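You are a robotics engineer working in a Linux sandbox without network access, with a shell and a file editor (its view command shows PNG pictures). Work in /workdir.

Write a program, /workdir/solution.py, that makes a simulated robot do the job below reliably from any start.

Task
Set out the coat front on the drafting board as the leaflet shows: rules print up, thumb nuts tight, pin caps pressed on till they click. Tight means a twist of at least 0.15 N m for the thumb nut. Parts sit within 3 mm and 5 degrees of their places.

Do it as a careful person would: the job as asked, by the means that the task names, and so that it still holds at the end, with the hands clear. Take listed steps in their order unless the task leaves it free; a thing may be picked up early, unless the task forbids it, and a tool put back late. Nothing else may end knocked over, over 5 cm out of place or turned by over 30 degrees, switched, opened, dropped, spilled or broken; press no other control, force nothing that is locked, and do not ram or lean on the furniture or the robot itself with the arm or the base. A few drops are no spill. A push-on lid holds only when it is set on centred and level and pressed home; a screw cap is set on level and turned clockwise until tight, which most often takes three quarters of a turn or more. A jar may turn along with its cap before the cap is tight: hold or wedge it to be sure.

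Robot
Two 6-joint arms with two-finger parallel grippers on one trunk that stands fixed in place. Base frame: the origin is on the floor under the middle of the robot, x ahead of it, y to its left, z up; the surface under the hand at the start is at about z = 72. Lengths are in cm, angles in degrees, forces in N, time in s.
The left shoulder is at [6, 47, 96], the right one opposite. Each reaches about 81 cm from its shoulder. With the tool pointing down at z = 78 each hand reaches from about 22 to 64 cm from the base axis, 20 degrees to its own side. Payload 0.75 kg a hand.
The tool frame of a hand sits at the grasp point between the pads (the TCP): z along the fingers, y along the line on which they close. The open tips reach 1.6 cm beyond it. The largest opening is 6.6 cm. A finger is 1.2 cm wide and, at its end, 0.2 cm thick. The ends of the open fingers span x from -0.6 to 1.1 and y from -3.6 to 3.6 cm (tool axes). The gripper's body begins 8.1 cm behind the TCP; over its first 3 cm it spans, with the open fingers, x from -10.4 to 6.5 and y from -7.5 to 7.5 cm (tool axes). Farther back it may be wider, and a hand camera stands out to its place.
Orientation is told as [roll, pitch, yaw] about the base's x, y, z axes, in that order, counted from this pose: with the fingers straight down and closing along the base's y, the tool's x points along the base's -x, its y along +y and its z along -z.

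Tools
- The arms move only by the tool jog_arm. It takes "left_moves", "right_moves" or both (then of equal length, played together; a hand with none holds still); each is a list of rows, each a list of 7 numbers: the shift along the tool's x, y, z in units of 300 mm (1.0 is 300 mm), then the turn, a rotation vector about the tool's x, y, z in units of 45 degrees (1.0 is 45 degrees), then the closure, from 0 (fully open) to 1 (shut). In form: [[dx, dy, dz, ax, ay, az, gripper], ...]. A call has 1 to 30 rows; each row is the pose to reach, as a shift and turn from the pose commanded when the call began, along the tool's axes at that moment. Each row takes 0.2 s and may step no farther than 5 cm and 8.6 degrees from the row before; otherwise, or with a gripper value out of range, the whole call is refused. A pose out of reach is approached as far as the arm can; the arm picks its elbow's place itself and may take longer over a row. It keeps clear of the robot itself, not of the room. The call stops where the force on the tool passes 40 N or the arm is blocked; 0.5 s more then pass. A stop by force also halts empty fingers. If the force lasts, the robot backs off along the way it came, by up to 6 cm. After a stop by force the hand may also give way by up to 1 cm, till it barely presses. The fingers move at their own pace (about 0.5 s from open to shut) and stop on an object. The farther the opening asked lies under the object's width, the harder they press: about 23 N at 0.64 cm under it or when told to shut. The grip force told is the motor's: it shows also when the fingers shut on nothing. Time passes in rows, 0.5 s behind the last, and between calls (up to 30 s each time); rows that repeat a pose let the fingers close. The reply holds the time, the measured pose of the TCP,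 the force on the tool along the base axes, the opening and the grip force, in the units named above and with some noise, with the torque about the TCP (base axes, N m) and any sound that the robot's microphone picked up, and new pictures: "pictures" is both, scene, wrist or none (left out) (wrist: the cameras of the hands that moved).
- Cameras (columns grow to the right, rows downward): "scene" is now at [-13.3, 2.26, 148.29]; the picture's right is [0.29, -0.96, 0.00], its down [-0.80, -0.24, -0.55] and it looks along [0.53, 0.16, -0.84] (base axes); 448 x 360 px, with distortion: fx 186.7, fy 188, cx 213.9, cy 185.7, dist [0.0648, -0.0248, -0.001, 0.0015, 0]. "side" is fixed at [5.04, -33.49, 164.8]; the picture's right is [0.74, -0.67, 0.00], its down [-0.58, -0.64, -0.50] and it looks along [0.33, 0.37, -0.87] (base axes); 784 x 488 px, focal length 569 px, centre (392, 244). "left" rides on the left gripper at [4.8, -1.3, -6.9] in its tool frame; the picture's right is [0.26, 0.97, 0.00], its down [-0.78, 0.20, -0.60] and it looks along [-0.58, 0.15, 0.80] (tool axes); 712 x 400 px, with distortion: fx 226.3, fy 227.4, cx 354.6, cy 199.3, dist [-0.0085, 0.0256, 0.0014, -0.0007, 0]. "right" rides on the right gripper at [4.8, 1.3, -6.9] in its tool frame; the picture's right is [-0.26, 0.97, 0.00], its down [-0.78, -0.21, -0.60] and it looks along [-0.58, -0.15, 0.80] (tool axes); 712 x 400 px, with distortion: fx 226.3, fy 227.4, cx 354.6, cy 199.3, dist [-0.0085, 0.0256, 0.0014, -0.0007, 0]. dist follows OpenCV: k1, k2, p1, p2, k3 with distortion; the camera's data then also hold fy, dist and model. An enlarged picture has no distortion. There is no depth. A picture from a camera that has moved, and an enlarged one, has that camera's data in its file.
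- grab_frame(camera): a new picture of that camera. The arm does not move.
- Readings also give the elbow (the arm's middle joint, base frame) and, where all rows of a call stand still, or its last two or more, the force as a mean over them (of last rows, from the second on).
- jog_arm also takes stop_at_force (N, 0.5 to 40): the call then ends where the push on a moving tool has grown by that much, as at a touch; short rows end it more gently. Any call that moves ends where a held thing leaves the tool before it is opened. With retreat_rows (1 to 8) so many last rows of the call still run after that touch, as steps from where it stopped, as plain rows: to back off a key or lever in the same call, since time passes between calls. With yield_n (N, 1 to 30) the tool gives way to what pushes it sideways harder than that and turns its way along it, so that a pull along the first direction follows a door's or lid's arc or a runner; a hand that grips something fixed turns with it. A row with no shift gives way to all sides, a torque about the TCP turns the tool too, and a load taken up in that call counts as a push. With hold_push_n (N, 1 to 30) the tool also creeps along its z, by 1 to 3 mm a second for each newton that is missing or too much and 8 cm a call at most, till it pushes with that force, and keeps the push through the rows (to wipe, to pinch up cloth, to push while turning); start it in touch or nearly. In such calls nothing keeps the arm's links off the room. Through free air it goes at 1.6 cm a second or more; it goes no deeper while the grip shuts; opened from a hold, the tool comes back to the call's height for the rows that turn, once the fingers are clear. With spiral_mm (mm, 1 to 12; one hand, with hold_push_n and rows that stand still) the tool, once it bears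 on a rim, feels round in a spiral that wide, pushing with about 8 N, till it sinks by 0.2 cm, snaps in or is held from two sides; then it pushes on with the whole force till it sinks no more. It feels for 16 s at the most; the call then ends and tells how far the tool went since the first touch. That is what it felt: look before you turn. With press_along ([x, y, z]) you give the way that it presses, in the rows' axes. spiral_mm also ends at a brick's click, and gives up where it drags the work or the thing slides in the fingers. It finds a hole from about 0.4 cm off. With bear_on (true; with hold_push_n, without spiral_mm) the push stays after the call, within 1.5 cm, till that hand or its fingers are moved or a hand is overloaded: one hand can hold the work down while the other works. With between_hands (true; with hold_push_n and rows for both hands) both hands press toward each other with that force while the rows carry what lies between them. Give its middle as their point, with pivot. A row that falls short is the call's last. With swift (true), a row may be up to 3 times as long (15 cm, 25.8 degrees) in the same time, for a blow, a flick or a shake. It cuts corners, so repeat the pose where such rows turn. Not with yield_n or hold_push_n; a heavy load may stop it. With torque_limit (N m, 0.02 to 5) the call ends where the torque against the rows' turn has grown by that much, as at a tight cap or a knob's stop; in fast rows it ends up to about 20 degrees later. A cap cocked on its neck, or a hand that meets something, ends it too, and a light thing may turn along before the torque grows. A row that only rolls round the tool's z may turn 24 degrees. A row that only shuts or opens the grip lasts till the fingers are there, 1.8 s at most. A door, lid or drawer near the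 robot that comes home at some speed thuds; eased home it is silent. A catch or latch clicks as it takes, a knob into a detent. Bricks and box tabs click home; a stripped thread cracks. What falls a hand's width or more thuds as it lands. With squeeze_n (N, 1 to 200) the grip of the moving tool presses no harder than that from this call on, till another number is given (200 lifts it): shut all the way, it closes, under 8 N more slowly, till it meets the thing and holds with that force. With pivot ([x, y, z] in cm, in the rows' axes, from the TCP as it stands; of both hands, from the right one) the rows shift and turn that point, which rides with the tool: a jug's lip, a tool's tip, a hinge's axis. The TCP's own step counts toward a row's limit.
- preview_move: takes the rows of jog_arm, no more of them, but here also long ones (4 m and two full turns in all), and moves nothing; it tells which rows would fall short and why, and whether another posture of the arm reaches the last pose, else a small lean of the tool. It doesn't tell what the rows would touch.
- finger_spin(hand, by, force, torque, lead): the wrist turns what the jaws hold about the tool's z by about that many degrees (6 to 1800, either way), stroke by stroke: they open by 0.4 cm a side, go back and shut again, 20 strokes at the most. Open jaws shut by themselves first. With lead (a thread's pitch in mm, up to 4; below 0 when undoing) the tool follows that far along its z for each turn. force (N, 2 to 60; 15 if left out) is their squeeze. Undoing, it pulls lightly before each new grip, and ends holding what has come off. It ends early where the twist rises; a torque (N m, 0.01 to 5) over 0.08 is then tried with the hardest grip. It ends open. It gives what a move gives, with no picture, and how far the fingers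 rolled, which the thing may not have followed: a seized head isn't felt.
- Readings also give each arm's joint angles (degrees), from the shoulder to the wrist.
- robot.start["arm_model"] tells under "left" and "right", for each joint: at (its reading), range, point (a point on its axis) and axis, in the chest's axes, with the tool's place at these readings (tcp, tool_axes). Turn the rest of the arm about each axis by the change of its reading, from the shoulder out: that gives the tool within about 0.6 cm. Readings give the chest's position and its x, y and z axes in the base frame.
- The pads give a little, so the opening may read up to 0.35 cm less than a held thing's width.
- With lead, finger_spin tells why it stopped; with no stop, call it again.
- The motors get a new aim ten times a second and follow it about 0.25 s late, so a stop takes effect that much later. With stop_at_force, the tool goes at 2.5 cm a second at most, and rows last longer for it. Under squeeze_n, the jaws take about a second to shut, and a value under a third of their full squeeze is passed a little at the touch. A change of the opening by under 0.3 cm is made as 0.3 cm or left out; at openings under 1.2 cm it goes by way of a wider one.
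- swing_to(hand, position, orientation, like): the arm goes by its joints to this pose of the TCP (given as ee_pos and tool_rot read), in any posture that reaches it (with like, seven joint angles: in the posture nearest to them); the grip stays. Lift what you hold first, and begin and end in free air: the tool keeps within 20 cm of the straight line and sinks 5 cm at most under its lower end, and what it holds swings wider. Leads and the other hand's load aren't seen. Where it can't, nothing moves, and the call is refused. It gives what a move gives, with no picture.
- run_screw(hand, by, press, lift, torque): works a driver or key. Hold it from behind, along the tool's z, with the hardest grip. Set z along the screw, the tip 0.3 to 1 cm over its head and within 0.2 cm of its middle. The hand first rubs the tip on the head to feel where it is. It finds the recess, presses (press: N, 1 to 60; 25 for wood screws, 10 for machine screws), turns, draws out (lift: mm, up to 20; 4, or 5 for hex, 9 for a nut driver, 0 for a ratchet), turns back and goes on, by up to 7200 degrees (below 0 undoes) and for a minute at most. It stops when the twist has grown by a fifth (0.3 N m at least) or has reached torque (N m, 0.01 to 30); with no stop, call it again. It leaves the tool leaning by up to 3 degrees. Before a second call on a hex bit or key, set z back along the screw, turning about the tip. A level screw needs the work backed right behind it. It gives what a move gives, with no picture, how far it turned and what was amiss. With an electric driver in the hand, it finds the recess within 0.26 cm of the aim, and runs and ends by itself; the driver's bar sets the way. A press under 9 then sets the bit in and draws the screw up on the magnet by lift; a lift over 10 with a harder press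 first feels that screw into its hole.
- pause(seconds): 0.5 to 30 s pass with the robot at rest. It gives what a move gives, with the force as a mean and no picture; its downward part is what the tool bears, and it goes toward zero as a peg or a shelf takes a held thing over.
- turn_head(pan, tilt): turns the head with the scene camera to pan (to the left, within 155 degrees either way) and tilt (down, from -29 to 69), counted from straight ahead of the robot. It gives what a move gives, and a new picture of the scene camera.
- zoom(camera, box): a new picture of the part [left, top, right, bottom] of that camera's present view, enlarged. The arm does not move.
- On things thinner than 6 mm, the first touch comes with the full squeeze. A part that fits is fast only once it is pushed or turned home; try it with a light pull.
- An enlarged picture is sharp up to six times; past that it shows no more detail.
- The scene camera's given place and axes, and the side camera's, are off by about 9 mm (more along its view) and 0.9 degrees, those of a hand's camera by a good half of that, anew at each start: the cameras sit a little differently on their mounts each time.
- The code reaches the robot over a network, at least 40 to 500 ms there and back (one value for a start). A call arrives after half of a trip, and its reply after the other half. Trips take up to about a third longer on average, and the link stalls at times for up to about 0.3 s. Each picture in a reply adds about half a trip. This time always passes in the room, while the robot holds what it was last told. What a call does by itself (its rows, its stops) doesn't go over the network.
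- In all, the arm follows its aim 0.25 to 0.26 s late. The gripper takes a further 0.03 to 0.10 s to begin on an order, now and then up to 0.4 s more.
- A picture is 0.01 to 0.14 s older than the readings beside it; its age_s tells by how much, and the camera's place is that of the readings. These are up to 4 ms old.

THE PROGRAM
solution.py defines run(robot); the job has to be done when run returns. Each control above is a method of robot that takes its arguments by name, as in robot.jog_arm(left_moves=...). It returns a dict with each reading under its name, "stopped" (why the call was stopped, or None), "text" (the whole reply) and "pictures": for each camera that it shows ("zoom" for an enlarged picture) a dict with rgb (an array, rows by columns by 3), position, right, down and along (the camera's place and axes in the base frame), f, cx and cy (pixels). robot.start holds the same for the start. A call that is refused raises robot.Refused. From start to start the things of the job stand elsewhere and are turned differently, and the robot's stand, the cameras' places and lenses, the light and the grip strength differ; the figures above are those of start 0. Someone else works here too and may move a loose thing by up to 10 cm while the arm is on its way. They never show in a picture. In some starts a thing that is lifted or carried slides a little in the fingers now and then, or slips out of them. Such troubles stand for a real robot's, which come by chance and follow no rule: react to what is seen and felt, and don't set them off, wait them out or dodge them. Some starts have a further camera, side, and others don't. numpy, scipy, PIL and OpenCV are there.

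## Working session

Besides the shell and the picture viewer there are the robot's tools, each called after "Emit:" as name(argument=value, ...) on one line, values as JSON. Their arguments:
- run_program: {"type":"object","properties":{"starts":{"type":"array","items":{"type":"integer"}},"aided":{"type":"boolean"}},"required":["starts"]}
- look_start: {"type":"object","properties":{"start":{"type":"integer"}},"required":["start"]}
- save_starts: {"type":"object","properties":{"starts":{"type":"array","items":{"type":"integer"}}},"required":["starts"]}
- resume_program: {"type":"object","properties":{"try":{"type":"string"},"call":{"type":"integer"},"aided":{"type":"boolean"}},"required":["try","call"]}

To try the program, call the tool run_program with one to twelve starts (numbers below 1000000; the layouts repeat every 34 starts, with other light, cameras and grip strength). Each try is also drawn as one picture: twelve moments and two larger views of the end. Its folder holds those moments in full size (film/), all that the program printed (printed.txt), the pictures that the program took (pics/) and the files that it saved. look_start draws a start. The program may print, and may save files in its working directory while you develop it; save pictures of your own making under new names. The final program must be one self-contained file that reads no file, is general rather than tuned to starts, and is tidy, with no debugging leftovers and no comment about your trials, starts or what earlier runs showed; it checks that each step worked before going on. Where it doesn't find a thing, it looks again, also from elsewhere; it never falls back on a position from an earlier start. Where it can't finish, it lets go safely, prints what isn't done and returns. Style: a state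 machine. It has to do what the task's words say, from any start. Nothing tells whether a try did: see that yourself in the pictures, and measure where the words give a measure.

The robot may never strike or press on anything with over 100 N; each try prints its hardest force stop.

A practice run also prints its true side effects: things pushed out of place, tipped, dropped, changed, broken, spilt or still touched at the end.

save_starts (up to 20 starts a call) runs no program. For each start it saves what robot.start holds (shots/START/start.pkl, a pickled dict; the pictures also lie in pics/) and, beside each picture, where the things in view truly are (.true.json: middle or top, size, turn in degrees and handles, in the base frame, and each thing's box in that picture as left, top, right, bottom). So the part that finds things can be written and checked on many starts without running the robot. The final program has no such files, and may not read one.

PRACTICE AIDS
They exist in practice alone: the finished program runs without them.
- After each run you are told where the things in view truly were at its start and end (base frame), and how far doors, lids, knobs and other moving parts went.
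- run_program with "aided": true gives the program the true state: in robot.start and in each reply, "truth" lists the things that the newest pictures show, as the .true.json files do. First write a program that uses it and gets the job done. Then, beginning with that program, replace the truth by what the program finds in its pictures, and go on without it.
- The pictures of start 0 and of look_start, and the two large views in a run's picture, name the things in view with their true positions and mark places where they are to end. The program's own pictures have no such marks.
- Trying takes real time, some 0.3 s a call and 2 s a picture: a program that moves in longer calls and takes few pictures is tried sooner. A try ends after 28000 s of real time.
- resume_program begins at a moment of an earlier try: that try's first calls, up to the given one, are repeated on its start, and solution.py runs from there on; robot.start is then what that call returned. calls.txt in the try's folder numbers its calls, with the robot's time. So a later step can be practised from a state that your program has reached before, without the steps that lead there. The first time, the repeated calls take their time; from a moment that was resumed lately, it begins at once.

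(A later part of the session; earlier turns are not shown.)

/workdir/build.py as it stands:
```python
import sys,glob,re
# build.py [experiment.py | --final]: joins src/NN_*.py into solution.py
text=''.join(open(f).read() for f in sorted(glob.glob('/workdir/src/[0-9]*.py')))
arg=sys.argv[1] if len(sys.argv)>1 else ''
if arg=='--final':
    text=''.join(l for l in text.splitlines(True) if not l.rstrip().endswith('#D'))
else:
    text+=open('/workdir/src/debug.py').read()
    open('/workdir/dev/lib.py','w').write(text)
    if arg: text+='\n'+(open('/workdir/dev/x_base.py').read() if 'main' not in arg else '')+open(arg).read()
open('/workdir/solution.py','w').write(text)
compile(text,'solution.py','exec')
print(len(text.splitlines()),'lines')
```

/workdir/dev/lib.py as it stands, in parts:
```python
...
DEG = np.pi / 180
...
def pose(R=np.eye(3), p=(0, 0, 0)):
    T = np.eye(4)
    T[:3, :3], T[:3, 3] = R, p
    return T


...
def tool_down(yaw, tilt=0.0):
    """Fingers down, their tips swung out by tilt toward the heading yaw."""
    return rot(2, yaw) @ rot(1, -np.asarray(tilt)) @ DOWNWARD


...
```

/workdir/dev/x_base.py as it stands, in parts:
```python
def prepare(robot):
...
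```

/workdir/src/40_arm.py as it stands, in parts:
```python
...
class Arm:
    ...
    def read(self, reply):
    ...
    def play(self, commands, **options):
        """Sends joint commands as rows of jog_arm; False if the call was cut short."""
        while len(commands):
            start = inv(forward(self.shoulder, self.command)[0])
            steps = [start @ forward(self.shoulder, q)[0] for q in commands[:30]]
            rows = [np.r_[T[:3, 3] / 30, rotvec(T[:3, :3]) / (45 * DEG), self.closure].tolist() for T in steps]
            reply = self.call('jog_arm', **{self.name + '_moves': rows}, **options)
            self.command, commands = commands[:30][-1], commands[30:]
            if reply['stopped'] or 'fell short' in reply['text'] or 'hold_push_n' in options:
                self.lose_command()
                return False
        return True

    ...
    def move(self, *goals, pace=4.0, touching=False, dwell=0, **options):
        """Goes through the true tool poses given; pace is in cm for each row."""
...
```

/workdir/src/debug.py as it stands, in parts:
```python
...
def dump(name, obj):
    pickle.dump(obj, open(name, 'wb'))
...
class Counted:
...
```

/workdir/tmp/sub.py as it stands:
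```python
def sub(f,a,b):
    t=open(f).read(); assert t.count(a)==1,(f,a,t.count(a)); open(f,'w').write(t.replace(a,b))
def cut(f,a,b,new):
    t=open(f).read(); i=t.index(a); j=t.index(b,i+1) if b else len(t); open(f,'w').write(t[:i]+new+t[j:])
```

View /workdir/tmp/m1.png

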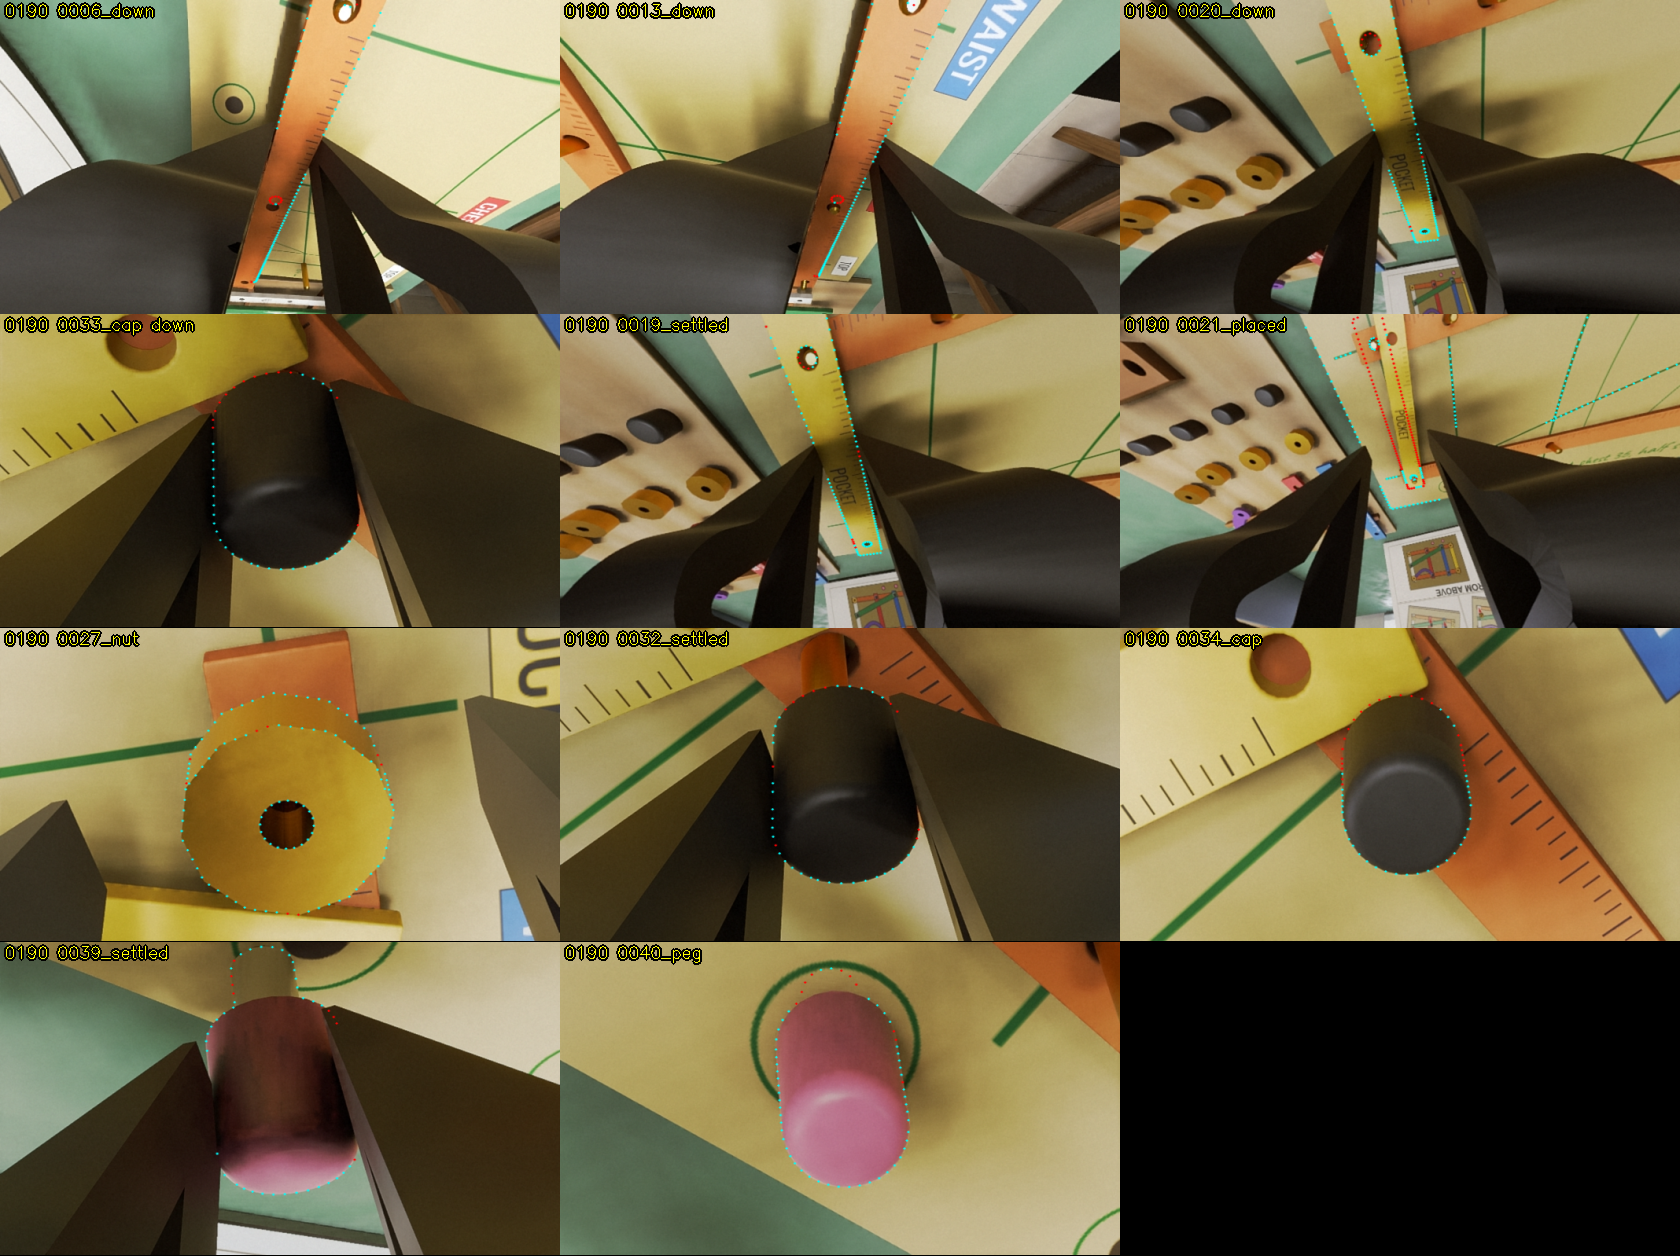

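```bash
cd /workdir && d=runs/019_start0; grep -A8 'hold ((2.9\|hold (np.float64(2.9' $d/out.txt | cut -c1-200; grep -B24 'out of reach' $d/text.txt | grep '^#' | tail -1; awk '/^#/{h=$0} /^right_ee_pos/{p=$0} /^right_contact/{f=$0} /^right_joint angles/{print h; print "      ",p,f,$0}' $d/text.txt | sed -n '/^#8[0-9] /,/^#104 /p' | sed 's/right_//g' | cut -c1-200
```

```text
hold (np.float64(2.9105198882985266), -2, 0, 0, array([50.74, 50.99, 57.13, 57.28]))
15 far 146 1.00 moved [ 1.55  0.7  -0.39 -0.08 -0.42  0.3 ] at [ 52.12 -21.62  73.46]
16 near 140 0.94 moved [-0.01 -0.2  -0.06 -0.08 -0.15  0.07] at [ 52.12 -21.64  73.45]
down t 257.4 tcp [ 49.96 -21.41  75.25] F [ 0.4  3.2 11.2] Tq [-0.3, 0.39, -0.07] open 3.43 grip 0.7 None [-1.43  2.41  1.68  0.19  0.21 -0.01]
shut t 258.8 tcp [ 50.15 -21.51  75.22] F [0.1 1.3 9.8] Tq [-0.07, 0.3, -0.01] open 1.9 grip 22.9 None [ 0.48  1.36  1.34  0.18 -0.2   0.07]
lifted t 260.2 tcp [ 50.18 -21.87  79.57] F [-1.1  0.4 -5.3] Tq [-0.04, -0.1, -0.07] open 1.9 grip 22.7 None
17 lifted 125 0.95 0.95 hold change [-0.85 -0.39 -0.14 -0.08  0.05 -0.54] board 8 8 [ 0.06 -0.42 -0.43  0.05 -0.02  0.02]
18 over 129 0.91 0.91 hold change [-1.21  0.1  -0.2  -0.03 -0.32  0.17] board 40 40 [ 0.    0.03 -0.17 -0.01 -0.04  0.  ]
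19 settled 129 0.91 0.91 hold change [ 0.84  0.03 -0.11 -0.38  0.13 -0.12] board 38 38 [ 0.17 -0.04 -0.24 -0.02  0.01 -0.01]
#206 jog_arm {'right_moves': (4, [0.0486, 0.0065, 0.082, -0.0101, 0.005, 0.0073, 0.5455])}
#80 jog_arm {'left_moves': (6, [0.0275, -0.0067, -0.3238, 0.0253, 0.0347, -0.0026, 0.5152]), 'pictures': 'wrist'}
       ee_pos: [28.5, -50.02, 100.12] contact_force: [0.7, 0.4, 1.2] joint angles: [-5.3, -24.5, 0.0, 125.4, -2.7, 78.4, -4.1]
#82 jog_arm {'left_moves': (30, [-1.305, 0.2539, -0.5941, -0.0092, -0.0593, 1.915, 0.5152])}
       ee_pos: [28.5, -50.03, 100.13] contact_force: [-0.1, 1.2, 0.1] joint angles: [-5.3, -24.5, 0.0, 125.4, -2.7, 78.4, -4.1]
#83 jog_arm {'left_moves': (1, [0.0015, 0.0113, -0.005, -0.0007, -0.0001, 0.0162, 0.5152])}
       ee_pos: [28.5, -50.03, 100.13] contact_force: [1.1, 1.0, -0.6] joint angles: [-5.3, -24.5, 0.0, 125.4, -2.7, 78.4, -4.1]
#84 pause {'seconds': 0.5}
       ee_pos: [28.5, -50.03, 100.13] contact_force: [0.2, -0.3, -0.5] joint angles: [-5.3, -24.5, 0.0, 125.4, -2.7, 78.4, -4.1]
#85 jog_arm {'moves': (14, [-0.6663, 1.0082, 0.3914, -0.0368, -0.0284, 0.0053, 0.4848]), 'pictures': 'wrist'}
       ee_pos: [48.87, -20.97, 86.89] contact_force: [-10.1, -7.6, -0.3] joint angles: [32.1, 34.6, 0.0, 75.8, -2.4, 69.4, 33.6]
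#86 jog_arm {'moves': (5, [0.0205, -0.0003, 0.3134, 0.0116, 0.0051, -0.0421, 0.4848]), 'pictures': 'wrist'}
       ee_pos: [48.7, -20.8, 77.87] contact_force: [-0.4, 0.0, 3.6] joint angles: [32.6, 42.8, 0.0, 79.8, -3.1, 57.2, 33.3]
#87 jog_arm {'moves': (4, [-0.0048, -0.0063, 0.0994, -0.0057, -0.004, 0.0287, 0.4848])}
       ee_pos: [48.74, -20.71, 75.12] contact_force: [-2.8, -2.5, 6.2] joint angles: [32.6, 45.9, 0.0, 79.8, -2.9, 54.0, 33.6]
#88 jog_arm {'moves': (1, [-0.0053, -0.0023, 0.001, -0.0015, -0.0067, -0.0178, 0.4848])}
       ee_pos: [48.78, -20.68, 75.13] contact_force: [-3.5, -0.7, 7.9] joint angles: [32.5, 45.9, 0.0, 79.8, -2.9, 53.8, 33.3]
#89 jog_arm {'moves': (1, [-0.002, -0.0028, 0.0025, -0.0, -0.0026, 0.0202, 0.4848])}
       ee_pos: [48.8, -20.66, 75.12] contact_force: [0.7, 2.0, 9.1] joint angles: [32.5, 45.9, 0.0, 79.8, -2.7, 53.7, 33.4]
#90 jog_arm {'moves': (1, [-0.0018, -0.003, 0.0023, 0.0016, -0.0026, 0.0008, 0.4848])}
       ee_pos: [48.81, -20.65, 75.12] contact_force: [0.4, 3.2, 11.2] joint angles: [32.5, 45.9, 0.0, 79.9, -2.7, 53.6, 33.4]
#91 jog_arm {'moves': (3, [0.0, 0.0, 0.0, 0.0, 0.0, 0.0, 1.0])}
       ee_pos: [49.0, -20.75, 75.09] contact_force: [0.1, 1.3, 9.8] joint angles: [32.3, 45.9, 0.0, 79.9, -3.0, 53.2, 33.4]
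#92 jog_arm {'moves': (4, [-0.038, 0.0098, -0.2195, -0.0237, -0.0448, 0.0077, 1.0]), 'pictures': 'wrist'}
       ee_pos: [49.06, -21.13, 79.45] contact_force: [-1.1, 0.4, -5.3] joint angles: [32.1, 40.8, 0.0, 80.2, -3.4, 57.9, 34.0]
#93 jog_arm {'moves': (14, [0.3744, 0.6842, 0.0787, -0.0023, 0.0411, 0.1308, 1.0]), 'pictures': 'wrist'}
       ee_pos: [39.39, -0.45, 77.64] contact_force: [-0.2, -2.2, 2.7] joint angles: [55.3, 57.6, 0.0, 50.8, -2.8, 70.9, 62.3]
#94 jog_arm {'moves': (1, [-0.0067, 0.0093, -0.0423, -0.0207, -0.0259, -0.024, 1.0])}
       ee_pos: [39.43, -0.6, 77.5] contact_force: [11.0, 15.7, -4.8] joint angles: [55.3, 57.6, 0.0, 51.1, -3.3, 70.7, 62.3]
#95 jog_arm {'moves': (2, [0.0085, 0.0041, -0.0031, -0.0056, 0.0086, 0.0013, 1.0])}
       ee_pos: [39.31, -0.51, 77.45] contact_force: [10.0, 15.0, -4.9] joint angles: [55.4, 57.6, 0.0, 51.2, -3.1, 70.5, 62.2]
#96 jog_arm {'moves': (1, [0.0054, -0.0021, -0.003, 0.0056, 0.0049, 0.0172, 1.0])}
       ee_pos: [39.01, -0.58, 77.52] contact_force: [11.9, 16.8, -4.4] joint angles: [55.6, 57.3, 0.0, 51.7, -3.0, 70.7, 62.3]
#97 jog_arm {'moves': (1, [0.0003, 0.0039, 0.0291, 0.0065, 0.0042, -0.0201, 1.0])}
       ee_pos: [39.04, -0.48, 77.7] contact_force: [-8.2, -13.5, 1.5] joint angles: [55.6, 57.2, 0.0, 51.5, -2.9, 70.7, 62.3]
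#98 jog_arm {'moves': (1, [-0.0036, -0.001, 0.0009, 0.0035, -0.0072, -0.0036, 1.0])}
       ee_pos: [39.22, -0.34, 77.9] contact_force: [-9.3, -14.7, 2.7] joint angles: [55.6, 57.2, 0.0, 51.1, -3.1, 70.8, 62.0]
#99 jog_arm {'moves': (1, [0.0133, -0.0104, 0.0198, 0.0107, 0.0163, 0.0215, 1.0])}
       ee_pos: [39.04, -0.47, 77.36] contact_force: [3.7, 4.8, 1.4] joint angles: [55.6, 57.3, 0.0, 51.9, -2.9, 70.0, 62.4]
#100 jog_arm {'moves': (1, [0.0, 0.0, 0.0, 0.0, 0.0, 0.0, 1.0]), 'pictures': 'wrist'}
       ee_pos: [39.03, -0.47, 77.33] contact_force: [4.5, 4.9, 1.4] joint angles: [55.6, 57.3, 0.0, 52.0, -2.9, 70.0, 62.4]
#101 jog_arm {'moves': (9, [-0.008, 0.0158, 0.0508, -0.0084, -0.007, -0.0028, 1.0]), 'pictures': 'wrist'}
       ee_pos: [39.28, 0.01, 77.17] contact_force: [-11.3, -17.2, 16.1] joint angles: [55.6, 58.5, 0.0, 49.8, -2.6, 70.5, 62.7]
#102 jog_arm {'moves': (3, [0.0, 0.0, 0.0, 0.0, 0.0, 0.0, 0.5152])}
       ee_pos: [39.32, -0.03, 76.01] contact_force: [-3.3, -6.3, 2.7] joint angles: [55.6, 59.7, 0.0, 49.8, -3.0, 69.4, 62.7]
#103 jog_arm {'moves': (6, [-0.0264, 0.0151, -0.3324, -0.0375, -0.0228, 0.0062, 0.5152]), 'pictures': 'wrist'}
       ee_pos: [39.3, 0.02, 84.02] contact_force: [-0.1, -0.5, -5.8] joint angles: [55.7, 53.4, 0.0, 46.5, -2.9, 79.0, 62.6]
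#105 jog_arm {'moves': (13, [-0.0582, -0.3957, -0.0688, 0.0248, 0.0408, -1.0209, 0.3939]), 'pictures': 'wrist'}
       ee_pos: [39.49, -11.35, 86.82] contact_force: [9.0, 11.2, -1.9] joint angles: [47.7, 32.3, 0.0, 80.0, -2.3, 67.5, 8.7]
#106 jog_arm {'moves': (5, [0.0176, 0.0267, 0.3421, 0.0126, 0.0374, 0.119, 0.3939]), 'pictures': 'wrist'}
       ee_pos: [39.36, -11.39, 77.79] contact_force: [0.5, 0.0, 3.8] joint angles: [47.8, 40.9, 0.0, 83.7, -2.7, 55.6, 14.5]
#107 jog_arm {'moves': (4, [-0.022, 0.01, 0.086, -0.0058, -0.0265, 0.0995, 0.3939])}
       ee_pos: [39.67, -11.14, 74.83] contact_force: [-7.4, -8.7, 3.4] joint angles: [47.8, 44.7, 0.0, 82.9, -3.2, 52.1, 19.5]
#108 jog_arm {'moves': (1, [0.0061, 0.0004, -0.0284, -0.0096, -0.0076, 0.0059, 0.3939])}
       ee_pos: [39.55, -11.07, 74.75] contact_force: [9.0, 9.3, -5.2] joint angles: [47.9, 44.7, 0.0, 83.1, -3.0, 51.8, 19.9]
#109 jog_arm {'moves': (1, [0.0005, -0.0193, -0.0001, 0.0033, 0.0093, -0.0083, 0.3939])}
       ee_pos: [39.35, -11.3, 74.73] contact_force: [3.2, 4.5, -5.8] joint angles: [47.9, 44.7, 0.0, 83.2, -2.9, 52.6, 19.6]
#110 jog_arm {'moves': (1, [-0.0065, -0.0019, -0.0009, 0.0025, -0.0138, -0.0064, 0.3939])}
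       ee_pos: [39.6, -11.13, 74.82] contact_force: [7.4, 9.5, -5.7] joint angles: [47.9, 44.6, 0.0, 83.2, -3.2, 51.9, 19.3]
#111 jog_arm {'moves': (3, [0.0, 0.0, 0.0, 0.0, 0.0, 0.0, 1.0])}
       ee_pos: [39.63, -11.15, 74.82] contact_force: [6.1, 8.9, 0.0] joint angles: [47.8, 44.6, 0.0, 83.2, -3.0, 51.9, 19.1]
#112 jog_arm {'moves': (4, [-0.0242, -0.0024, -0.1815, -0.0022, -0.0197, 0.0061, 1.0]), 'pictures': 'wrist'}
       ee_pos: [39.82, -11.38, 79.77] contact_force: [1.0, 0.6, -6.0] joint angles: [47.6, 39.1, 0.0, 82.8, -3.1, 57.8, 18.8]
#114 jog_arm {'moves': (24, [-0.0016, 0.4151, 0.087, -0.0472, 0.0106, -2.6741, 1.0]), 'pictures': 'wrist'}
       ee_pos: [34.66, -0.13, 78.56] contact_force: [1.7, 1.2, 2.7] joint angles: [59.3, 51.0, 0.0, 62.1, -2.4, 66.1, -89.9]
#116 jog_arm {'moves': (2, [0.0185, -0.0172, 0.0002, 0.0095, -0.0005, 0.0325, 1.0])}
       ee_pos: [34.71, -0.16, 78.09] contact_force: [-9.1, -12.9, 2.3] joint angles: [59.2, 51.8, 0.0, 61.4, -2.3, 66.5, -89.8]
#117 jog_arm {'moves': (1, [-0.0162, -0.0015, 0.0005, 0.0009, 0.0058, -0.0155, 1.0])}
       ee_pos: [34.78, -0.07, 78.01] contact_force: [-6.9, -13.7, 2.1] joint angles: [59.2, 52.2, 0.0, 60.9, -2.3, 66.8, -89.6]
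#118 jog_arm {'moves': (1, [0.0, 0.0, 0.0, 0.0, 0.0, 0.0, 1.0]), 'pictures': 'wrist'}
       ee_pos: [34.78, -0.06, 78.01] contact_force: [-6.0, -12.7, 1.1] joint angles: [59.2, 52.2, 0.0, 60.8, -2.3, 66.8, -89.6]
#120 jog_arm {'moves': (7, [-0.0039, 0.0166, 0.0572, -0.0186, -0.0006, -0.0242, 1.0])}
       ee_pos: [34.79, -0.07, 77.53] contact_force: [-9.4, -16.4, 14.7] joint angles: [59.3, 52.6, 0.0, 60.9, -2.4, 66.1, -89.9]
#122 jog_arm {'moves': (7, [0.0013, 0.0002, -0.0162, 0.0031, 0.0003, 0.7947, 1.0]), 'torque_limit': 0.3}
       ee_pos: [34.77, -0.08, 77.52] contact_force: [6.2, 6.8, 11.2] joint angles: [59.3, 52.6, 0.0, 61.0, -2.6, 66.1, -55.2]
#124 jog_arm {'moves': (7, [0.001, -0.0006, 0.0005, -0.0007, -0.0016, 0.7812, 1.0]), 'torque_limit': 0.3}
       ee_pos: [34.74, -0.09, 77.51] contact_force: [-1.1, -2.1, 9.3] joint angles: [59.4, 52.6, 0.0, 61.1, -2.6, 66.1, -20.1]
#126 jog_arm {'moves': (7, [0.0007, -0.0018, 0.0004, 0.0009, 0.0003, 0.7799, 1.0]), 'torque_limit': 0.3}
       ee_pos: [34.69, -0.06, 77.49] contact_force: [-3.5, -6.7, 8.2] joint angles: [59.4, 52.6, 0.0, 61.1, -2.5, 66.1, 14.8]
#128 jog_arm {'moves': (7, [0.0019, -0.0065, 0.0036, 0.009, 0.0007, 0.7771, 1.0]), 'torque_limit': 0.3}
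       ee_pos: [34.68, -0.04, 77.48] contact_force: [-3.0, -2.4, 7.8] joint angles: [59.4, 52.7, 0.0, 60.9, -2.6, 66.3, 49.9]
#130 jog_arm {'moves': (7, [0.0007, -0.0054, 0.0042, 0.007, 0.0023, 0.7798, 1.0]), 'torque_limit': 0.3}
       ee_pos: [34.69, -0.02, 77.47] contact_force: [4.0, 6.8, 9.4] joint angles: [59.4, 52.7, 0.0, 60.9, -2.5, 66.1, 84.8]
#132 jog_arm {'moves': (7, [-0.0043, -0.0025, 0.0022, 0.0038, -0.0026, 0.779, 1.0]), 'torque_limit': 0.3}
       ee_pos: [34.7, -0.01, 77.46] contact_force: [-5.9, -9.2, 9.2] joint angles: [59.4, 52.6, 0.0, 61.0, -2.6, 65.9, 120.1]
#134 jog_arm {'moves': (3, [0.0, 0.0, 0.0, 0.0, 0.0, 0.0, 0.4545])}
       ee_pos: [34.76, -0.22, 76.85] contact_force: [0.6, 1.1, 3.4] joint angles: [59.4, 53.2, 0.0, 61.2, -2.9, 65.6, 120.1]
#135 jog_arm {'moves': (30, [0.0008, -0.0004, 0.0001, 0.0186, 0.0062, 3.3182, 0.4545])}
       ee_pos: [34.74, -0.57, 76.34] contact_force: [5.6, 7.6, 0.1] joint angles: [59.0, 53.3, 0.0, 62.0, -2.4, 64.9, -89.7]
#136 jog_arm {'moves': (3, [0.0, 0.0, 0.0, 0.0, 0.0, 0.0, 1.0])}
       ee_pos: [34.93, -0.32, 76.34] contact_force: [2.9, 5.5, 0.2] joint angles: [59.0, 53.3, 0.0, 62.0, -2.5, 64.1, -89.9]
#137 jog_arm {'moves': (7, [0.0018, -0.0056, 0.0289, 0.0136, 0.0038, 0.7934, 1.0]), 'torque_limit': 0.3}
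       ee_pos: [34.79, -0.36, 76.26] contact_force: [-1.8, -2.8, 9.0] joint angles: [59.1, 53.4, 0.0, 62.1, -2.6, 64.3, -55.1]
#139 jog_arm {'moves': (7, [0.0037, -0.0013, 0.0035, 0.0009, 0.0039, 0.7804, 1.0]), 'torque_limit': 0.3}
       ee_pos: [34.64, -0.41, 76.08] contact_force: [-7.0, -10.1, 8.4] joint angles: [59.3, 53.6, 0.0, 62.1, -2.8, 64.5, -19.7]
#141 jog_arm {'moves': (7, [-0.0143, -0.0139, -0.0088, 0.0024, -0.0185, 0.7841, 1.0]), 'torque_limit': 0.3}
       ee_pos: [34.51, -0.32, 76.04] contact_force: [-9.8, -13.6, 9.5] joint angles: [59.4, 53.9, 0.0, 61.6, -2.6, 64.9, 15.0]
#143 jog_arm {'moves': (7, [0.0, -0.0002, 0.0013, 0.0018, 0.0028, 0.7777, 1.0]), 'torque_limit': 0.3}
       ee_pos: [34.51, -0.18, 75.93] contact_force: [-14.0, -20.7, 9.3] joint angles: [59.6, 54.2, 0.0, 61.2, -2.6, 65.0, 50.3]
#145 jog_arm {'moves': (7, [0.012, -0.0143, 0.0185, 0.0221, 0.0096, 0.7758, 1.0]), 'torque_limit': 0.3}
       ee_pos: [34.48, -0.04, 75.93] contact_force: [3.0, 6.1, 9.3] joint angles: [59.6, 54.2, 0.0, 61.2, -2.5, 64.7, 84.5]
#147 jog_arm {'moves': (7, [-0.0015, -0.0002, 0.0, 0.0009, 0.0001, 0.7764, 1.0]), 'torque_limit': 0.3}
       ee_pos: [34.53, 0.05, 75.94] contact_force: [-5.9, -6.0, 6.8] joint angles: [59.6, 54.2, 0.0, 61.2, -2.5, 64.3, 119.2]
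#149 jog_arm {'moves': (3, [0.0, 0.0, 0.0, 0.0, 0.0, 0.0, 0.4545])}
       ee_pos: [34.49, 0.04, 75.94] contact_force: [-4.4, -1.3, 8.2] joint angles: [59.6, 54.2, 0.0, 61.2, -2.4, 64.4, 120.0]
#150 jog_arm {'moves': (30, [0.001, -0.0002, -0.0002, 0.0018, 0.0108, 3.3244, 0.4545])}
       ee_pos: [35.11, -0.38, 75.45] contact_force: [5.1, 11.7, 3.8] joint angles: [59.0, 54.5, 0.0, 61.6, -2.9, 63.6, -89.4]
#151 jog_arm {'moves': (3, [0.0, 0.0, 0.0, 0.0, 0.0, 0.0, 1.0])}
       ee_pos: [35.69, -0.77, 75.46] contact_force: [4.6, 3.8, 2.7] joint angles: [58.3, 54.4, 0.0, 61.7, -3.1, 63.5, -89.5]
#152 jog_arm {'moves': (7, [0.001, -0.0194, 0.0011, 0.0142, -0.0055, 0.793, 1.0]), 'torque_limit': 0.3}
       ee_pos: [35.23, -1.18, 75.46] contact_force: [-9.4, -17.2, 14.9] joint angles: [58.6, 54.5, 0.0, 61.5, -3.4, 65.4, -55.4]
#154 jog_arm {'moves': (7, [0.0209, -0.0127, 0.0012, -0.0086, 0.0005, 0.797, 1.0]), 'torque_limit': 0.3}
       ee_pos: [34.73, -1.64, 75.47] contact_force: [-4.1, -4.5, 0.0] joint angles: [58.6, 54.5, 0.0, 61.5, -2.8, 67.4, -30.5]
#156 jog_arm {'moves': (3, [0.0, 0.0, 0.0, 0.0, 0.0, 0.0, 0.4545])}
       ee_pos: [34.47, -1.43, 75.5] contact_force: [-4.1, -5.2, 0.3] joint angles: [59.0, 54.4, 0.0, 61.6, -2.9, 67.1, -30.5]
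#157 jog_arm {'moves': (3, [0.0032, -0.0109, -0.2342, 0.018, -0.0257, 0.0071, 0.4545]), 'pictures': 'wrist'}
       ee_pos: [34.5, -1.48, 81.29] contact_force: [-1.0, 0.5, -6.3] joint angles: [59.0, 48.8, 0.0, 60.7, -2.9, 73.6, -30.8]
#159 jog_arm {'moves': (19, [0.3265, 0.0078, -0.1499, 0.1675, -0.2823, 1.7811, 0.5455]), 'pictures': 'wrist'}
       ee_pos: [34.64, -10.62, 87.11] contact_force: [5.7, 10.0, -2.6] joint angles: [56.4, 22.5, 0.0, 97.5, -13.7, 51.5, 53.3]
#160 jog_arm {'moves': (5, [0.1108, 0.0124, 0.3296, 0.0199, 0.0315, -0.0158, 0.5455]), 'pictures': 'wrist'}
       ee_pos: [34.35, -10.5, 77.76] contact_force: [2.7, 1.8, 3.7] joint angles: [56.8, 33.1, 0.0, 100.7, -17.3, 38.6, 59.1]
#161 jog_arm {'moves': (4, [-0.005, 0.007, 0.0899, -0.0175, -0.009, 0.0269, 0.5455])}
       ee_pos: [34.31, -10.44, 74.82] contact_force: [-4.8, -7.1, 4.2] joint angles: [56.6, 37.1, 0.0, 100.4, -17.9, 35.2, 60.6]
#162 jog_arm {'moves': (1, [-0.0057, -0.0051, -0.0283, -0.0103, -0.01, -0.0167, 0.5455])}
       ee_pos: [34.32, -10.44, 74.85] contact_force: [4.4, 7.2, -6.3] joint angles: [56.6, 36.9, 0.0, 100.6, -17.8, 34.7, 60.3]
#163 jog_arm {'moves': (1, [-0.018, 0.013, -0.0094, -0.0089, -0.0113, 0.0263, 0.5455])}
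       ee_pos: [34.42, -10.51, 74.9] contact_force: [0.0, 0.4, -5.2] joint angles: [56.4, 36.9, 0.0, 100.6, -17.9, 34.9, 60.7]
#164 jog_arm {'moves': (3, [0.0, 0.0, 0.0, 0.0, 0.0, 0.0, 1.0])}
       ee_pos: [34.47, -10.43, 74.99] contact_force: [-0.5, 0.2, -0.1] joint angles: [56.4, 36.8, 0.0, 100.5, -18.0, 34.9, 60.8]
#165 jog_arm {'moves': (4, [-0.0418, 0.0016, -0.1671, -0.0029, -0.0011, -0.0055, 1.0]), 'pictures': 'wrist'}
       ee_pos: [34.54, -10.45, 80.14] contact_force: [0.6, 0.7, -6.0] joint angles: [56.4, 30.2, 0.0, 100.0, -15.5, 41.7, 57.6]
#167 jog_arm {'moves': (18, [-0.0299, 0.5052, 0.1152, -0.2108, 0.0429, -1.1009, 1.0]), 'pictures': 'wrist'}
       ee_pos: [34.55, 5.21, 78.51] contact_force: [1.2, 2.0, 3.9] joint angles: [62.1, 52.7, 0.0, 59.7, -2.9, 55.2, 3.4]
#169 jog_arm {'moves': (2, [-0.0164, -0.0249, -0.0001, 0.0058, -0.0105, -0.0072, 1.0])}
       ee_pos: [34.8, 5.2, 78.19] contact_force: [-8.5, -14.4, 2.0] joint angles: [61.9, 53.6, 0.0, 58.5, -2.9, 56.0, 2.7]
#170 jog_arm {'moves': (1, [0.0176, -0.0015, 0.0146, 0.0024, 0.0158, 0.0206, 1.0])}
       ee_pos: [34.78, 4.98, 77.83] contact_force: [-5.5, -10.4, 2.1] joint angles: [61.9, 54.0, 0.0, 58.5, -3.1, 56.4, 3.2]
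#171 jog_arm {'moves': (1, [-0.0288, -0.0018, -0.0515, -0.0012, -0.0398, 0.0011, 1.0])}
       ee_pos: [34.82, 5.06, 77.86] contact_force: [4.8, 7.7, -6.4] joint angles: [61.9, 53.9, 0.0, 58.6, -3.1, 56.0, 3.4]
#172 jog_arm {'moves': (1, [-0.0018, -0.0007, -0.0027, 0.0, -0.0034, -0.0169, 1.0])}
       ee_pos: [34.85, 5.05, 78.02] contact_force: [2.8, 7.2, -5.1] joint angles: [61.9, 53.8, 0.0, 58.6, -3.1, 56.0, 3.0]
#173 jog_arm {'moves': (1, [-0.0011, 0.0005, -0.0004, -0.0003, -0.0022, 0.0201, 1.0])}
       ee_pos: [34.93, 5.13, 78.16] contact_force: [5.7, 11.0, -4.3] joint angles: [61.9, 53.6, 0.0, 58.6, -3.3, 55.9, 3.6]
#174 jog_arm {'moves': (1, [0.0288, 0.0041, 0.0499, -0.0046, 0.0349, -0.0177, 1.0])}
       ee_pos: [34.84, 5.2, 78.16] contact_force: [-3.5, -3.7, 1.8] joint angles: [61.9, 53.6, 0.0, 58.6, -2.9, 55.8, 3.1]
#175 jog_arm {'moves': (1, [0.0, 0.0, 0.0, 0.0, 0.0, 0.0, 1.0]), 'pictures': 'wrist'}
       ee_pos: [34.84, 5.19, 78.15] contact_force: [-2.2, -4.3, 2.7] joint angles: [61.9, 53.6, 0.0, 58.6, -2.9, 55.8, 3.1]
#177 jog_arm {'moves': (1, [-0.0154, -0.0028, -0.012, -0.0026, -0.0051, 0.0006, 1.0])}
       ee_pos: [34.89, 5.32, 78.3] contact_force: [-7.9, -13.2, 3.2] joint angles: [61.9, 54.0, 0.0, 57.5, -2.8, 56.8, 3.0]
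#178 jog_arm {'moves': (1, [-0.0076, -0.0055, -0.0338, 0.0053, -0.0187, -0.0028, 1.0])}
       ee_pos: [34.93, 5.2, 78.13] contact_force: [7.5, 17.0, -4.7] joint angles: [61.8, 54.0, 0.0, 57.9, -2.9, 56.4, 3.0]
#179 jog_arm {'moves': (1, [0.0039, -0.001, 0.0007, 0.0008, 0.0067, 0.0174, 1.0])}
       ee_pos: [34.97, 5.09, 78.01] contact_force: [7.9, 14.8, -4.5] joint angles: [61.7, 53.8, 0.0, 58.4, -2.9, 56.0, 2.9]
#180 jog_arm {'moves': (1, [0.009, 0.0227, 0.0342, -0.0026, 0.0161, -0.0135, 1.0])}
       ee_pos: [34.94, 5.02, 77.98] contact_force: [-4.3, -10.1, 1.8] joint angles: [61.7, 53.8, 0.0, 58.5, -2.9, 56.1, 3.0]
#181 jog_arm {'moves': (1, [-0.001, 0.0006, -0.001, -0.0002, 0.0001, -0.0172, 1.0])}
       ee_pos: [34.9, 5.15, 78.17] contact_force: [-7.6, -15.5, 2.0] joint angles: [61.8, 53.9, 0.0, 57.8, -2.9, 56.7, 2.8]
#182 jog_arm {'moves': (1, [-0.0099, -0.0208, -0.0346, -0.0024, -0.0198, 0.036, 1.0])}
       ee_pos: [34.81, 5.15, 77.94] contact_force: [8.6, 18.0, -5.7] joint angles: [61.8, 53.9, 0.0, 58.4, -2.8, 55.9, 3.1]
#183 jog_arm {'moves': (4, [0.0165, -0.003, 0.0531, 0.0071, 0.0243, -0.0218, 1.0])}
       ee_pos: [34.94, 5.03, 77.48] contact_force: [-7.4, -11.3, 3.1] joint angles: [61.7, 54.4, 0.0, 58.2, -2.8, 55.9, 3.1]
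#185 jog_arm {'moves': (4, [-0.0031, 0.022, 0.0077, -0.0039, -0.0096, -0.0131, 1.0])}
       ee_pos: [34.94, 5.14, 77.28] contact_force: [-7.7, -12.6, 4.4] joint angles: [61.8, 54.8, 0.0, 57.9, -2.9, 55.7, 2.9]
#187 jog_arm {'moves': (4, [0.0236, 0.0017, 0.0266, -0.004, 0.0214, 0.0194, 1.0])}
       ee_pos: [34.92, 5.15, 77.12] contact_force: [4.3, 7.4, 7.7] joint angles: [61.8, 54.9, 0.0, 58.1, -3.0, 55.4, 3.0]
#189 jog_arm {'moves': (5, [0.0031, -0.0192, 0.017, 0.0026, 0.0004, -0.0048, 1.0])}
       ee_pos: [34.94, 5.15, 77.11] contact_force: [-0.3, 2.3, 13.1] joint angles: [61.7, 54.9, 0.0, 58.2, -2.8, 55.3, 2.8]
#191 jog_arm {'moves': (7, [0.0034, -0.0011, 0.0163, 0.0042, -0.0003, 0.0126, 1.0])}
       ee_pos: [34.98, 5.18, 77.06] contact_force: [-9.6, -14.8, 16.5] joint angles: [61.7, 55.0, 0.0, 58.0, -2.7, 55.2, 2.9]
#193 jog_arm {'moves': (9, [0.0034, 0.0006, 0.0163, 0.0016, -0.0002, -0.0013, 1.0])}
       ee_pos: [35.04, 5.29, 76.89] contact_force: [-5.7, -10.0, 16.2] joint angles: [61.7, 55.2, 0.0, 58.0, -2.8, 54.7, 3.0]
#195 jog_arm {'moves': (10, [0.0035, 0.0008, 0.0163, 0.0012, -0.0001, -0.0016, 1.0])}
       ee_pos: [35.1, 5.36, 76.69] contact_force: [-6.3, -10.9, 22.4] joint angles: [61.7, 55.5, 0.0, 58.0, -2.8, 54.2, 3.1]
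#197 jog_arm {'moves': (1, [0.0, 0.0, 0.0, 0.0, 0.0, 0.0, 1.0]), 'pictures': 'wrist'}
       ee_pos: [35.11, 5.36, 76.68] contact_force: [-7.5, -10.8, 22.4] joint angles: [61.7, 55.5, 0.0, 58.0, -2.9, 54.2, 3.1]
#199 jog_arm {'moves': (1, [0.0, 0.0, 0.0, 0.0, -0.0, -0.0, 1.0])}
       ee_pos: [35.11, 5.37, 76.68] contact_force: [-6.9, -9.9, 22.4] joint angles: [61.7, 55.5, 0.0, 58.0, -2.9, 54.1, 3.1]
#200 jog_arm {'moves': (3, [0.0, 0.0, 0.0, 0.0, 0.0, 0.0, 0.5455])}
       ee_pos: [35.07, 5.36, 76.68] contact_force: [1.8, 2.8, 0.8] joint angles: [61.7, 55.5, 0.0, 58.0, -2.8, 54.2, 3.1]
#201 jog_arm {'moves': (4, [-0.1021, -0.0128, -0.3205, 0.0029, -0.0666, 0.011, 0.5455]), 'pictures': 'wrist'}
       ee_pos: [35.19, 5.33, 82.85] contact_force: [-0.5, 1.1, -6.0] joint angles: [61.7, 50.2, 0.0, 55.8, -3.1, 61.9, 3.4]
#203 jog_arm {'moves': (14, [1.1176, -0.4804, -0.4022, 0.2219, -0.2909, 0.5857, 0.5455]), 'pictures': 'wrist'}
       ee_pos: [29.53, -31.88, 88.31] contact_force: [4.2, 5.1, -1.5] joint angles: [34.8, -17.7, 0.0, 151.1, -9.6, 18.1, 11.7]
#204 jog_arm {'moves': (30, [0.1239, 0.004, 0.1892, 0.1982, -0.0984, -0.0063, 0.5455]), 'pictures': 'wrist'}
       ee_pos: [29.4, -31.89, 81.82] contact_force: [0.3, 1.7, 2.8] joint angles: [45.4, 0.5, 0.0, 157.8, -117.6, 19.9, 130.3]
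#205 jog_arm {'moves': (19, [0.0454, 0.0282, 0.0945, -0.2424, 0.1348, 0.0024, 0.5455]), 'pictures': 'wrist'}
       ee_pos: [29.14, -31.6, 78.55] contact_force: [-5.0, -0.7, 4.5] joint angles: [34.8, 7.5, 0.0, 155.6, -171.5, 10.9, 174.1]
#206 jog_arm {'moves': (4, [0.0486, 0.0065, 0.082, -0.0101, 0.005, 0.0073, 0.5455])}
       ee_pos: [28.85, -31.54, 76.51] contact_force: [-2.7, -3.7, 4.5] joint angles: [35.8, 13.7, 0.0, 155.6, -171.6, 16.5, 175.6]
#207 jog_arm {'moves': (3, [0.0015, 0.001, 0.0085, -0.0119, -0.0031, -0.0006, 0.5455])}
       ee_pos: [28.98, -31.32, 76.28] contact_force: [-3.3, -3.9, 5.5] joint angles: [36.0, 14.5, 0.0, 155.0, -171.5, 16.7, 175.6]
#208 jog_arm {'moves': (3, [0.0285, -0.0012, -0.0018, -0.0109, 0.0184, 0.0014, 0.5455])}
       ee_pos: [28.86, -31.37, 76.17] contact_force: [2.3, 1.1, 3.1] joint angles: [36.2, 14.7, 0.0, 155.3, -171.8, 17.1, 175.5]
#209 jog_arm {'moves': (3, [0.0023, -0.0003, 0.0029, -0.0116, -0.001, 0.0053, 0.5455])}
       ee_pos: [28.75, -31.35, 76.14] contact_force: [0.3, 0.2, 3.8] joint angles: [36.2, 14.8, 0.0, 155.3, -171.9, 17.0, 175.5]
#210 jog_arm {'moves': (3, [0.0, 0.0, 0.0, 0.0, 0.0, 0.0, 1.0])}
       ee_pos: [28.86, -31.46, 76.11] contact_force: [2.3, -0.8, 5.0] joint angles: [36.3, 14.9, 0.0, 155.3, -170.3, 17.3, 174.9]
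#211 jog_arm {'moves': (17, [-0.1139, -0.0485, -0.1651, 0.1331, -0.0349, -0.0086, 1.0]), 'pictures': 'wrist'}
       ee_pos: [29.97, -32.23, 81.7] contact_force: [3.6, 6.2, -1.6] joint angles: [37.6, -0.8, 0.0, 154.4, -97.6, 8.5, 101.5]
#213 jog_arm {'moves': (30, [-1.0225, 0.3801, 0.5014, 0.202, -0.097, -0.1455, 1.0]), 'pictures': 'wrist'}
       ee_pos: [53.56, -5.43, 81.45] contact_force: [-9.8, -11.6, 2.9] joint angles: [48.3, 50.4, 0.0, 64.9, -35.5, 42.4, 34.3]
#214 jog_arm {'moves': (8, [0.0019, 0.0669, 0.1621, -0.1151, 0.0499, -0.0692, 1.0]), 'pictures': 'wrist'}
       ee_pos: [55.78, -3.4, 77.44] contact_force: [1.9, 1.7, 2.6] joint angles: [46.3, 61.5, 0.0, 49.1, -24.4, 45.1, 20.0]
#216 jog_arm {'moves': (11, [-0.0925, 0.0182, -0.085, -0.0288, -0.1097, -0.0005, 1.0])}
       ee_pos: [55.97, -2.33, 78.76] contact_force: [8.0, 9.1, -5.4] joint angles: [46.6, 60.3, 0.0, 50.0, -24.7, 42.2, 20.5]
#217 jog_arm {'moves': (9, [0.0341, 0.093, -0.0128, -0.1417, 0.0408, -0.0265, 1.0])}
       ee_pos: [53.57, -0.83, 78.05] contact_force: [12.4, 12.8, -5.0] joint angles: [47.3, 59.4, 0.0, 51.7, -15.7, 41.6, 13.6]
#218 jog_arm {'moves': (6, [0.0103, 0.0515, -0.0054, -0.0786, 0.0104, -0.0237, 1.0])}
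       ee_pos: [52.14, 0.12, 77.62] contact_force: [13.5, 15.8, -5.8] joint angles: [47.7, 59.0, 0.0, 53.0, -10.9, 40.6, 9.1]
#219 jog_arm {'moves': (4, [0.0068, 0.0287, -0.0046, -0.047, 0.0146, -0.0141, 1.0])}
       ee_pos: [51.44, 0.5, 77.7] contact_force: [14.7, 14.6, -6.2] joint angles: [47.8, 58.7, 0.0, 53.0, -7.4, 41.3, 5.9]
#220 jog_arm {'moves': (3, [-0.0039, 0.0194, -0.001, -0.029, -0.0089, -0.0098, 1.0])}
       ee_pos: [51.01, 0.89, 77.71] contact_force: [9.4, 11.0, -5.9] joint angles: [47.8, 58.3, 0.0, 54.0, -5.4, 40.0, 4.0]
#221 jog_arm {'moves': (3, [0.0298, 0.0125, 0.0385, -0.0179, 0.0308, -0.0064, 1.0])}
       ee_pos: [50.86, 1.05, 77.73] contact_force: [-11.0, -12.3, 2.9] joint angles: [47.9, 58.5, 0.0, 53.4, -4.4, 40.8, 3.0]
#222 jog_arm {'moves': (1, [0.0, 0.0, 0.0, 0.0, 0.0, 0.0, 1.0]), 'pictures': 'wrist'}
       ee_pos: [50.81, 1.05, 77.7] contact_force: [-12.1, -13.8, 3.9] joint angles: [47.9, 58.6, 0.0, 53.2, -4.3, 41.1, 3.0]
#224 jog_arm {'moves': (3, [-0.0011, 0.0078, 0.0028, -0.0183, 0.0141, -0.0058, 1.0])}
       ee_pos: [50.61, 1.27, 77.67] contact_force: [-12.4, -13.7, 2.9] joint angles: [47.9, 59.2, 0.0, 51.8, -3.0, 42.6, 1.7]
#225 jog_arm {'moves': (2, [0.0162, 0.0034, 0.0107, -0.0067, 0.0063, -0.0024, 1.0])}
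       ee_pos: [50.53, 1.45, 77.44] contact_force: [-3.7, -4.6, 3.5] joint angles: [47.9, 59.4, 0.0, 51.8, -2.4, 42.1, 0.9]
#226 jog_arm {'moves': (1, [-0.0441, 0.0034, -0.0487, -0.0032, -0.0364, -0.0015, 1.0])}
       ee_pos: [50.51, 1.49, 77.35] contact_force: [11.3, 13.0, -5.9] joint angles: [47.9, 59.4, 0.0, 52.0, -2.4, 41.6, 0.9]
#227 jog_arm {'moves': (1, [-0.0188, 0.0021, -0.0136, -0.0035, -0.0082, -0.0004, 1.0])}
       ee_pos: [50.54, 1.66, 77.73] contact_force: [-2.6, -1.7, -4.6] joint angles: [48.0, 59.4, 0.0, 51.2, -2.3, 42.6, 0.9]
#228 jog_arm {'moves': (1, [0.0198, -0.031, 0.0088, 0.0077, 0.0091, 0.0164, 1.0])}
       ee_pos: [50.69, 1.39, 77.58] contact_force: [11.7, 14.0, -5.6] joint angles: [47.6, 59.4, 0.0, 51.6, -1.6, 42.2, 0.1]
#229 jog_arm {'moves': (1, [0.001, 0.0053, -0.0007, 0.0467, 0.0013, -0.0246, 1.0])}
       ee_pos: [51.08, 0.97, 77.63] contact_force: [8.1, 7.6, -5.5] joint angles: [47.8, 59.3, 0.0, 51.7, -5.2, 42.3, 2.4]
#230 jog_arm {'moves': (6, [0.0555, 0.043, 0.0628, -0.0742, 0.0353, 0.0129, 1.0])}
       ee_pos: [50.38, 1.54, 77.05] contact_force: [-5.3, -5.0, 4.1] joint angles: [47.8, 59.6, 0.0, 52.4, -1.2, 41.2, 0.2]
#232 jog_arm {'moves': (4, [-0.0137, -0.0292, -0.0017, 0.0527, -0.0119, -0.0063, 1.0])}
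       ee_pos: [50.44, 1.6, 77.1] contact_force: [-4.3, -3.5, 3.2] joint angles: [48.4, 59.8, 0.0, 51.8, -4.3, 41.6, 2.2]
#234 jog_arm {'moves': (5, [0.0052, -0.0032, 0.0124, -0.0427, -0.0055, 0.0224, 1.0])}
       ee_pos: [50.54, 1.64, 76.64] contact_force: [-1.5, 0.0, 2.9] joint angles: [47.6, 60.3, 0.0, 51.8, -0.6, 40.7, -0.3]
#236 jog_arm {'moves': (5, [0.0283, 0.0022, 0.023, 0.0426, 0.019, -0.0223, 1.0])}
       ee_pos: [50.41, 1.6, 76.23] contact_force: [1.5, 3.2, 2.6] joint angles: [48.4, 60.4, 0.0, 52.6, -4.2, 39.7, 2.2]
#238 jog_arm {'moves': (6, [-0.0105, -0.0036, 0.0045, -0.0423, -0.0118, 0.0227, 1.0])}
       ee_pos: [50.54, 1.64, 76.1] contact_force: [-14.3, -12.3, 7.4] joint angles: [47.6, 60.8, 0.0, 51.8, -0.5, 40.2, -0.4]
#240 jog_arm {'moves': (7, [0.0061, 0.0028, 0.0162, 0.0422, -0.0057, -0.0232, 1.0])}
       ee_pos: [50.52, 1.72, 76.15] contact_force: [-12.8, -12.4, 14.3] joint angles: [48.3, 60.9, 0.0, 51.8, -3.5, 39.9, 1.6]
#242 jog_arm {'moves': (1, [-0.0, 0.0, 0.0, -0.0, -0.0, 0.0, 1.0])}
       ee_pos: [50.53, 1.73, 76.15] contact_force: [-11.5, -11.8, 14.3] joint angles: [48.3, 60.9, 0.0, 51.8, -3.6, 39.9, 1.6]
#243 jog_arm {'moves': (3, [0.0, 0.0, 0.0, 0.0, 0.0, 0.0, 0.5455])}
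       ee_pos: [50.5, 1.69, 76.16] contact_force: [-5.0, -6.7, 0.5] joint angles: [48.3, 60.9, 0.0, 51.7, -3.8, 40.2, 1.6]
#244 jog_arm {'moves': (4, [-0.1601, 0.0154, -0.2611, -0.0298, -0.0416, -0.005, 0.5455]), 'pictures': 'wrist'}
       ee_pos: [50.24, 1.95, 82.33] contact_force: [6.8, 8.4, -4.1] joint angles: [48.3, 54.8, 0.0, 51.5, -2.1, 46.2, 0.7]
```

```bash
cd /workdir && python3 - <<'E'
import sys; sys.path[:0]=['tmp']
from sub import *
sub('src/40_arm.py',"'fell short' in reply['text']","'out of reach' in reply['text']")
E
cat > dev/x5.py <<'E'
def run(robot):
    robot = Counted(robot)
    S = prepare(robot); a = S['R']; a.read(robot.pause(seconds=.5))
    a.move(pose(tool_down(50 * DEG), (38, -2, 84)))
    D = {}
    for name, d in [('q%d' % j, np.eye(6)[j]) for j in range(6)] + [('all', np.array([1, -1, 1, 1, 1, 1.]))]:
        if name == 'q1': d = -d
        c = a.command.copy(); a.play([c + d * 2 * DEG] * 2); rec = [(a.command, a.q)]
        c = a.command.copy()
        for k in range(1, 25):
            a.play([c + d * .03 * DEG * k]); rec.append((a.command, a.q))
        c = a.command.copy()
        for k in range(1, 25):
            a.play([c - d * .1 * DEG * k]); rec.append((a.command, a.q))
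        D[name] = np.array(rec)
    dump('stairs.pkl', D)
E
python3 build.py dev/x5.py
```

```text
1126 lines
```

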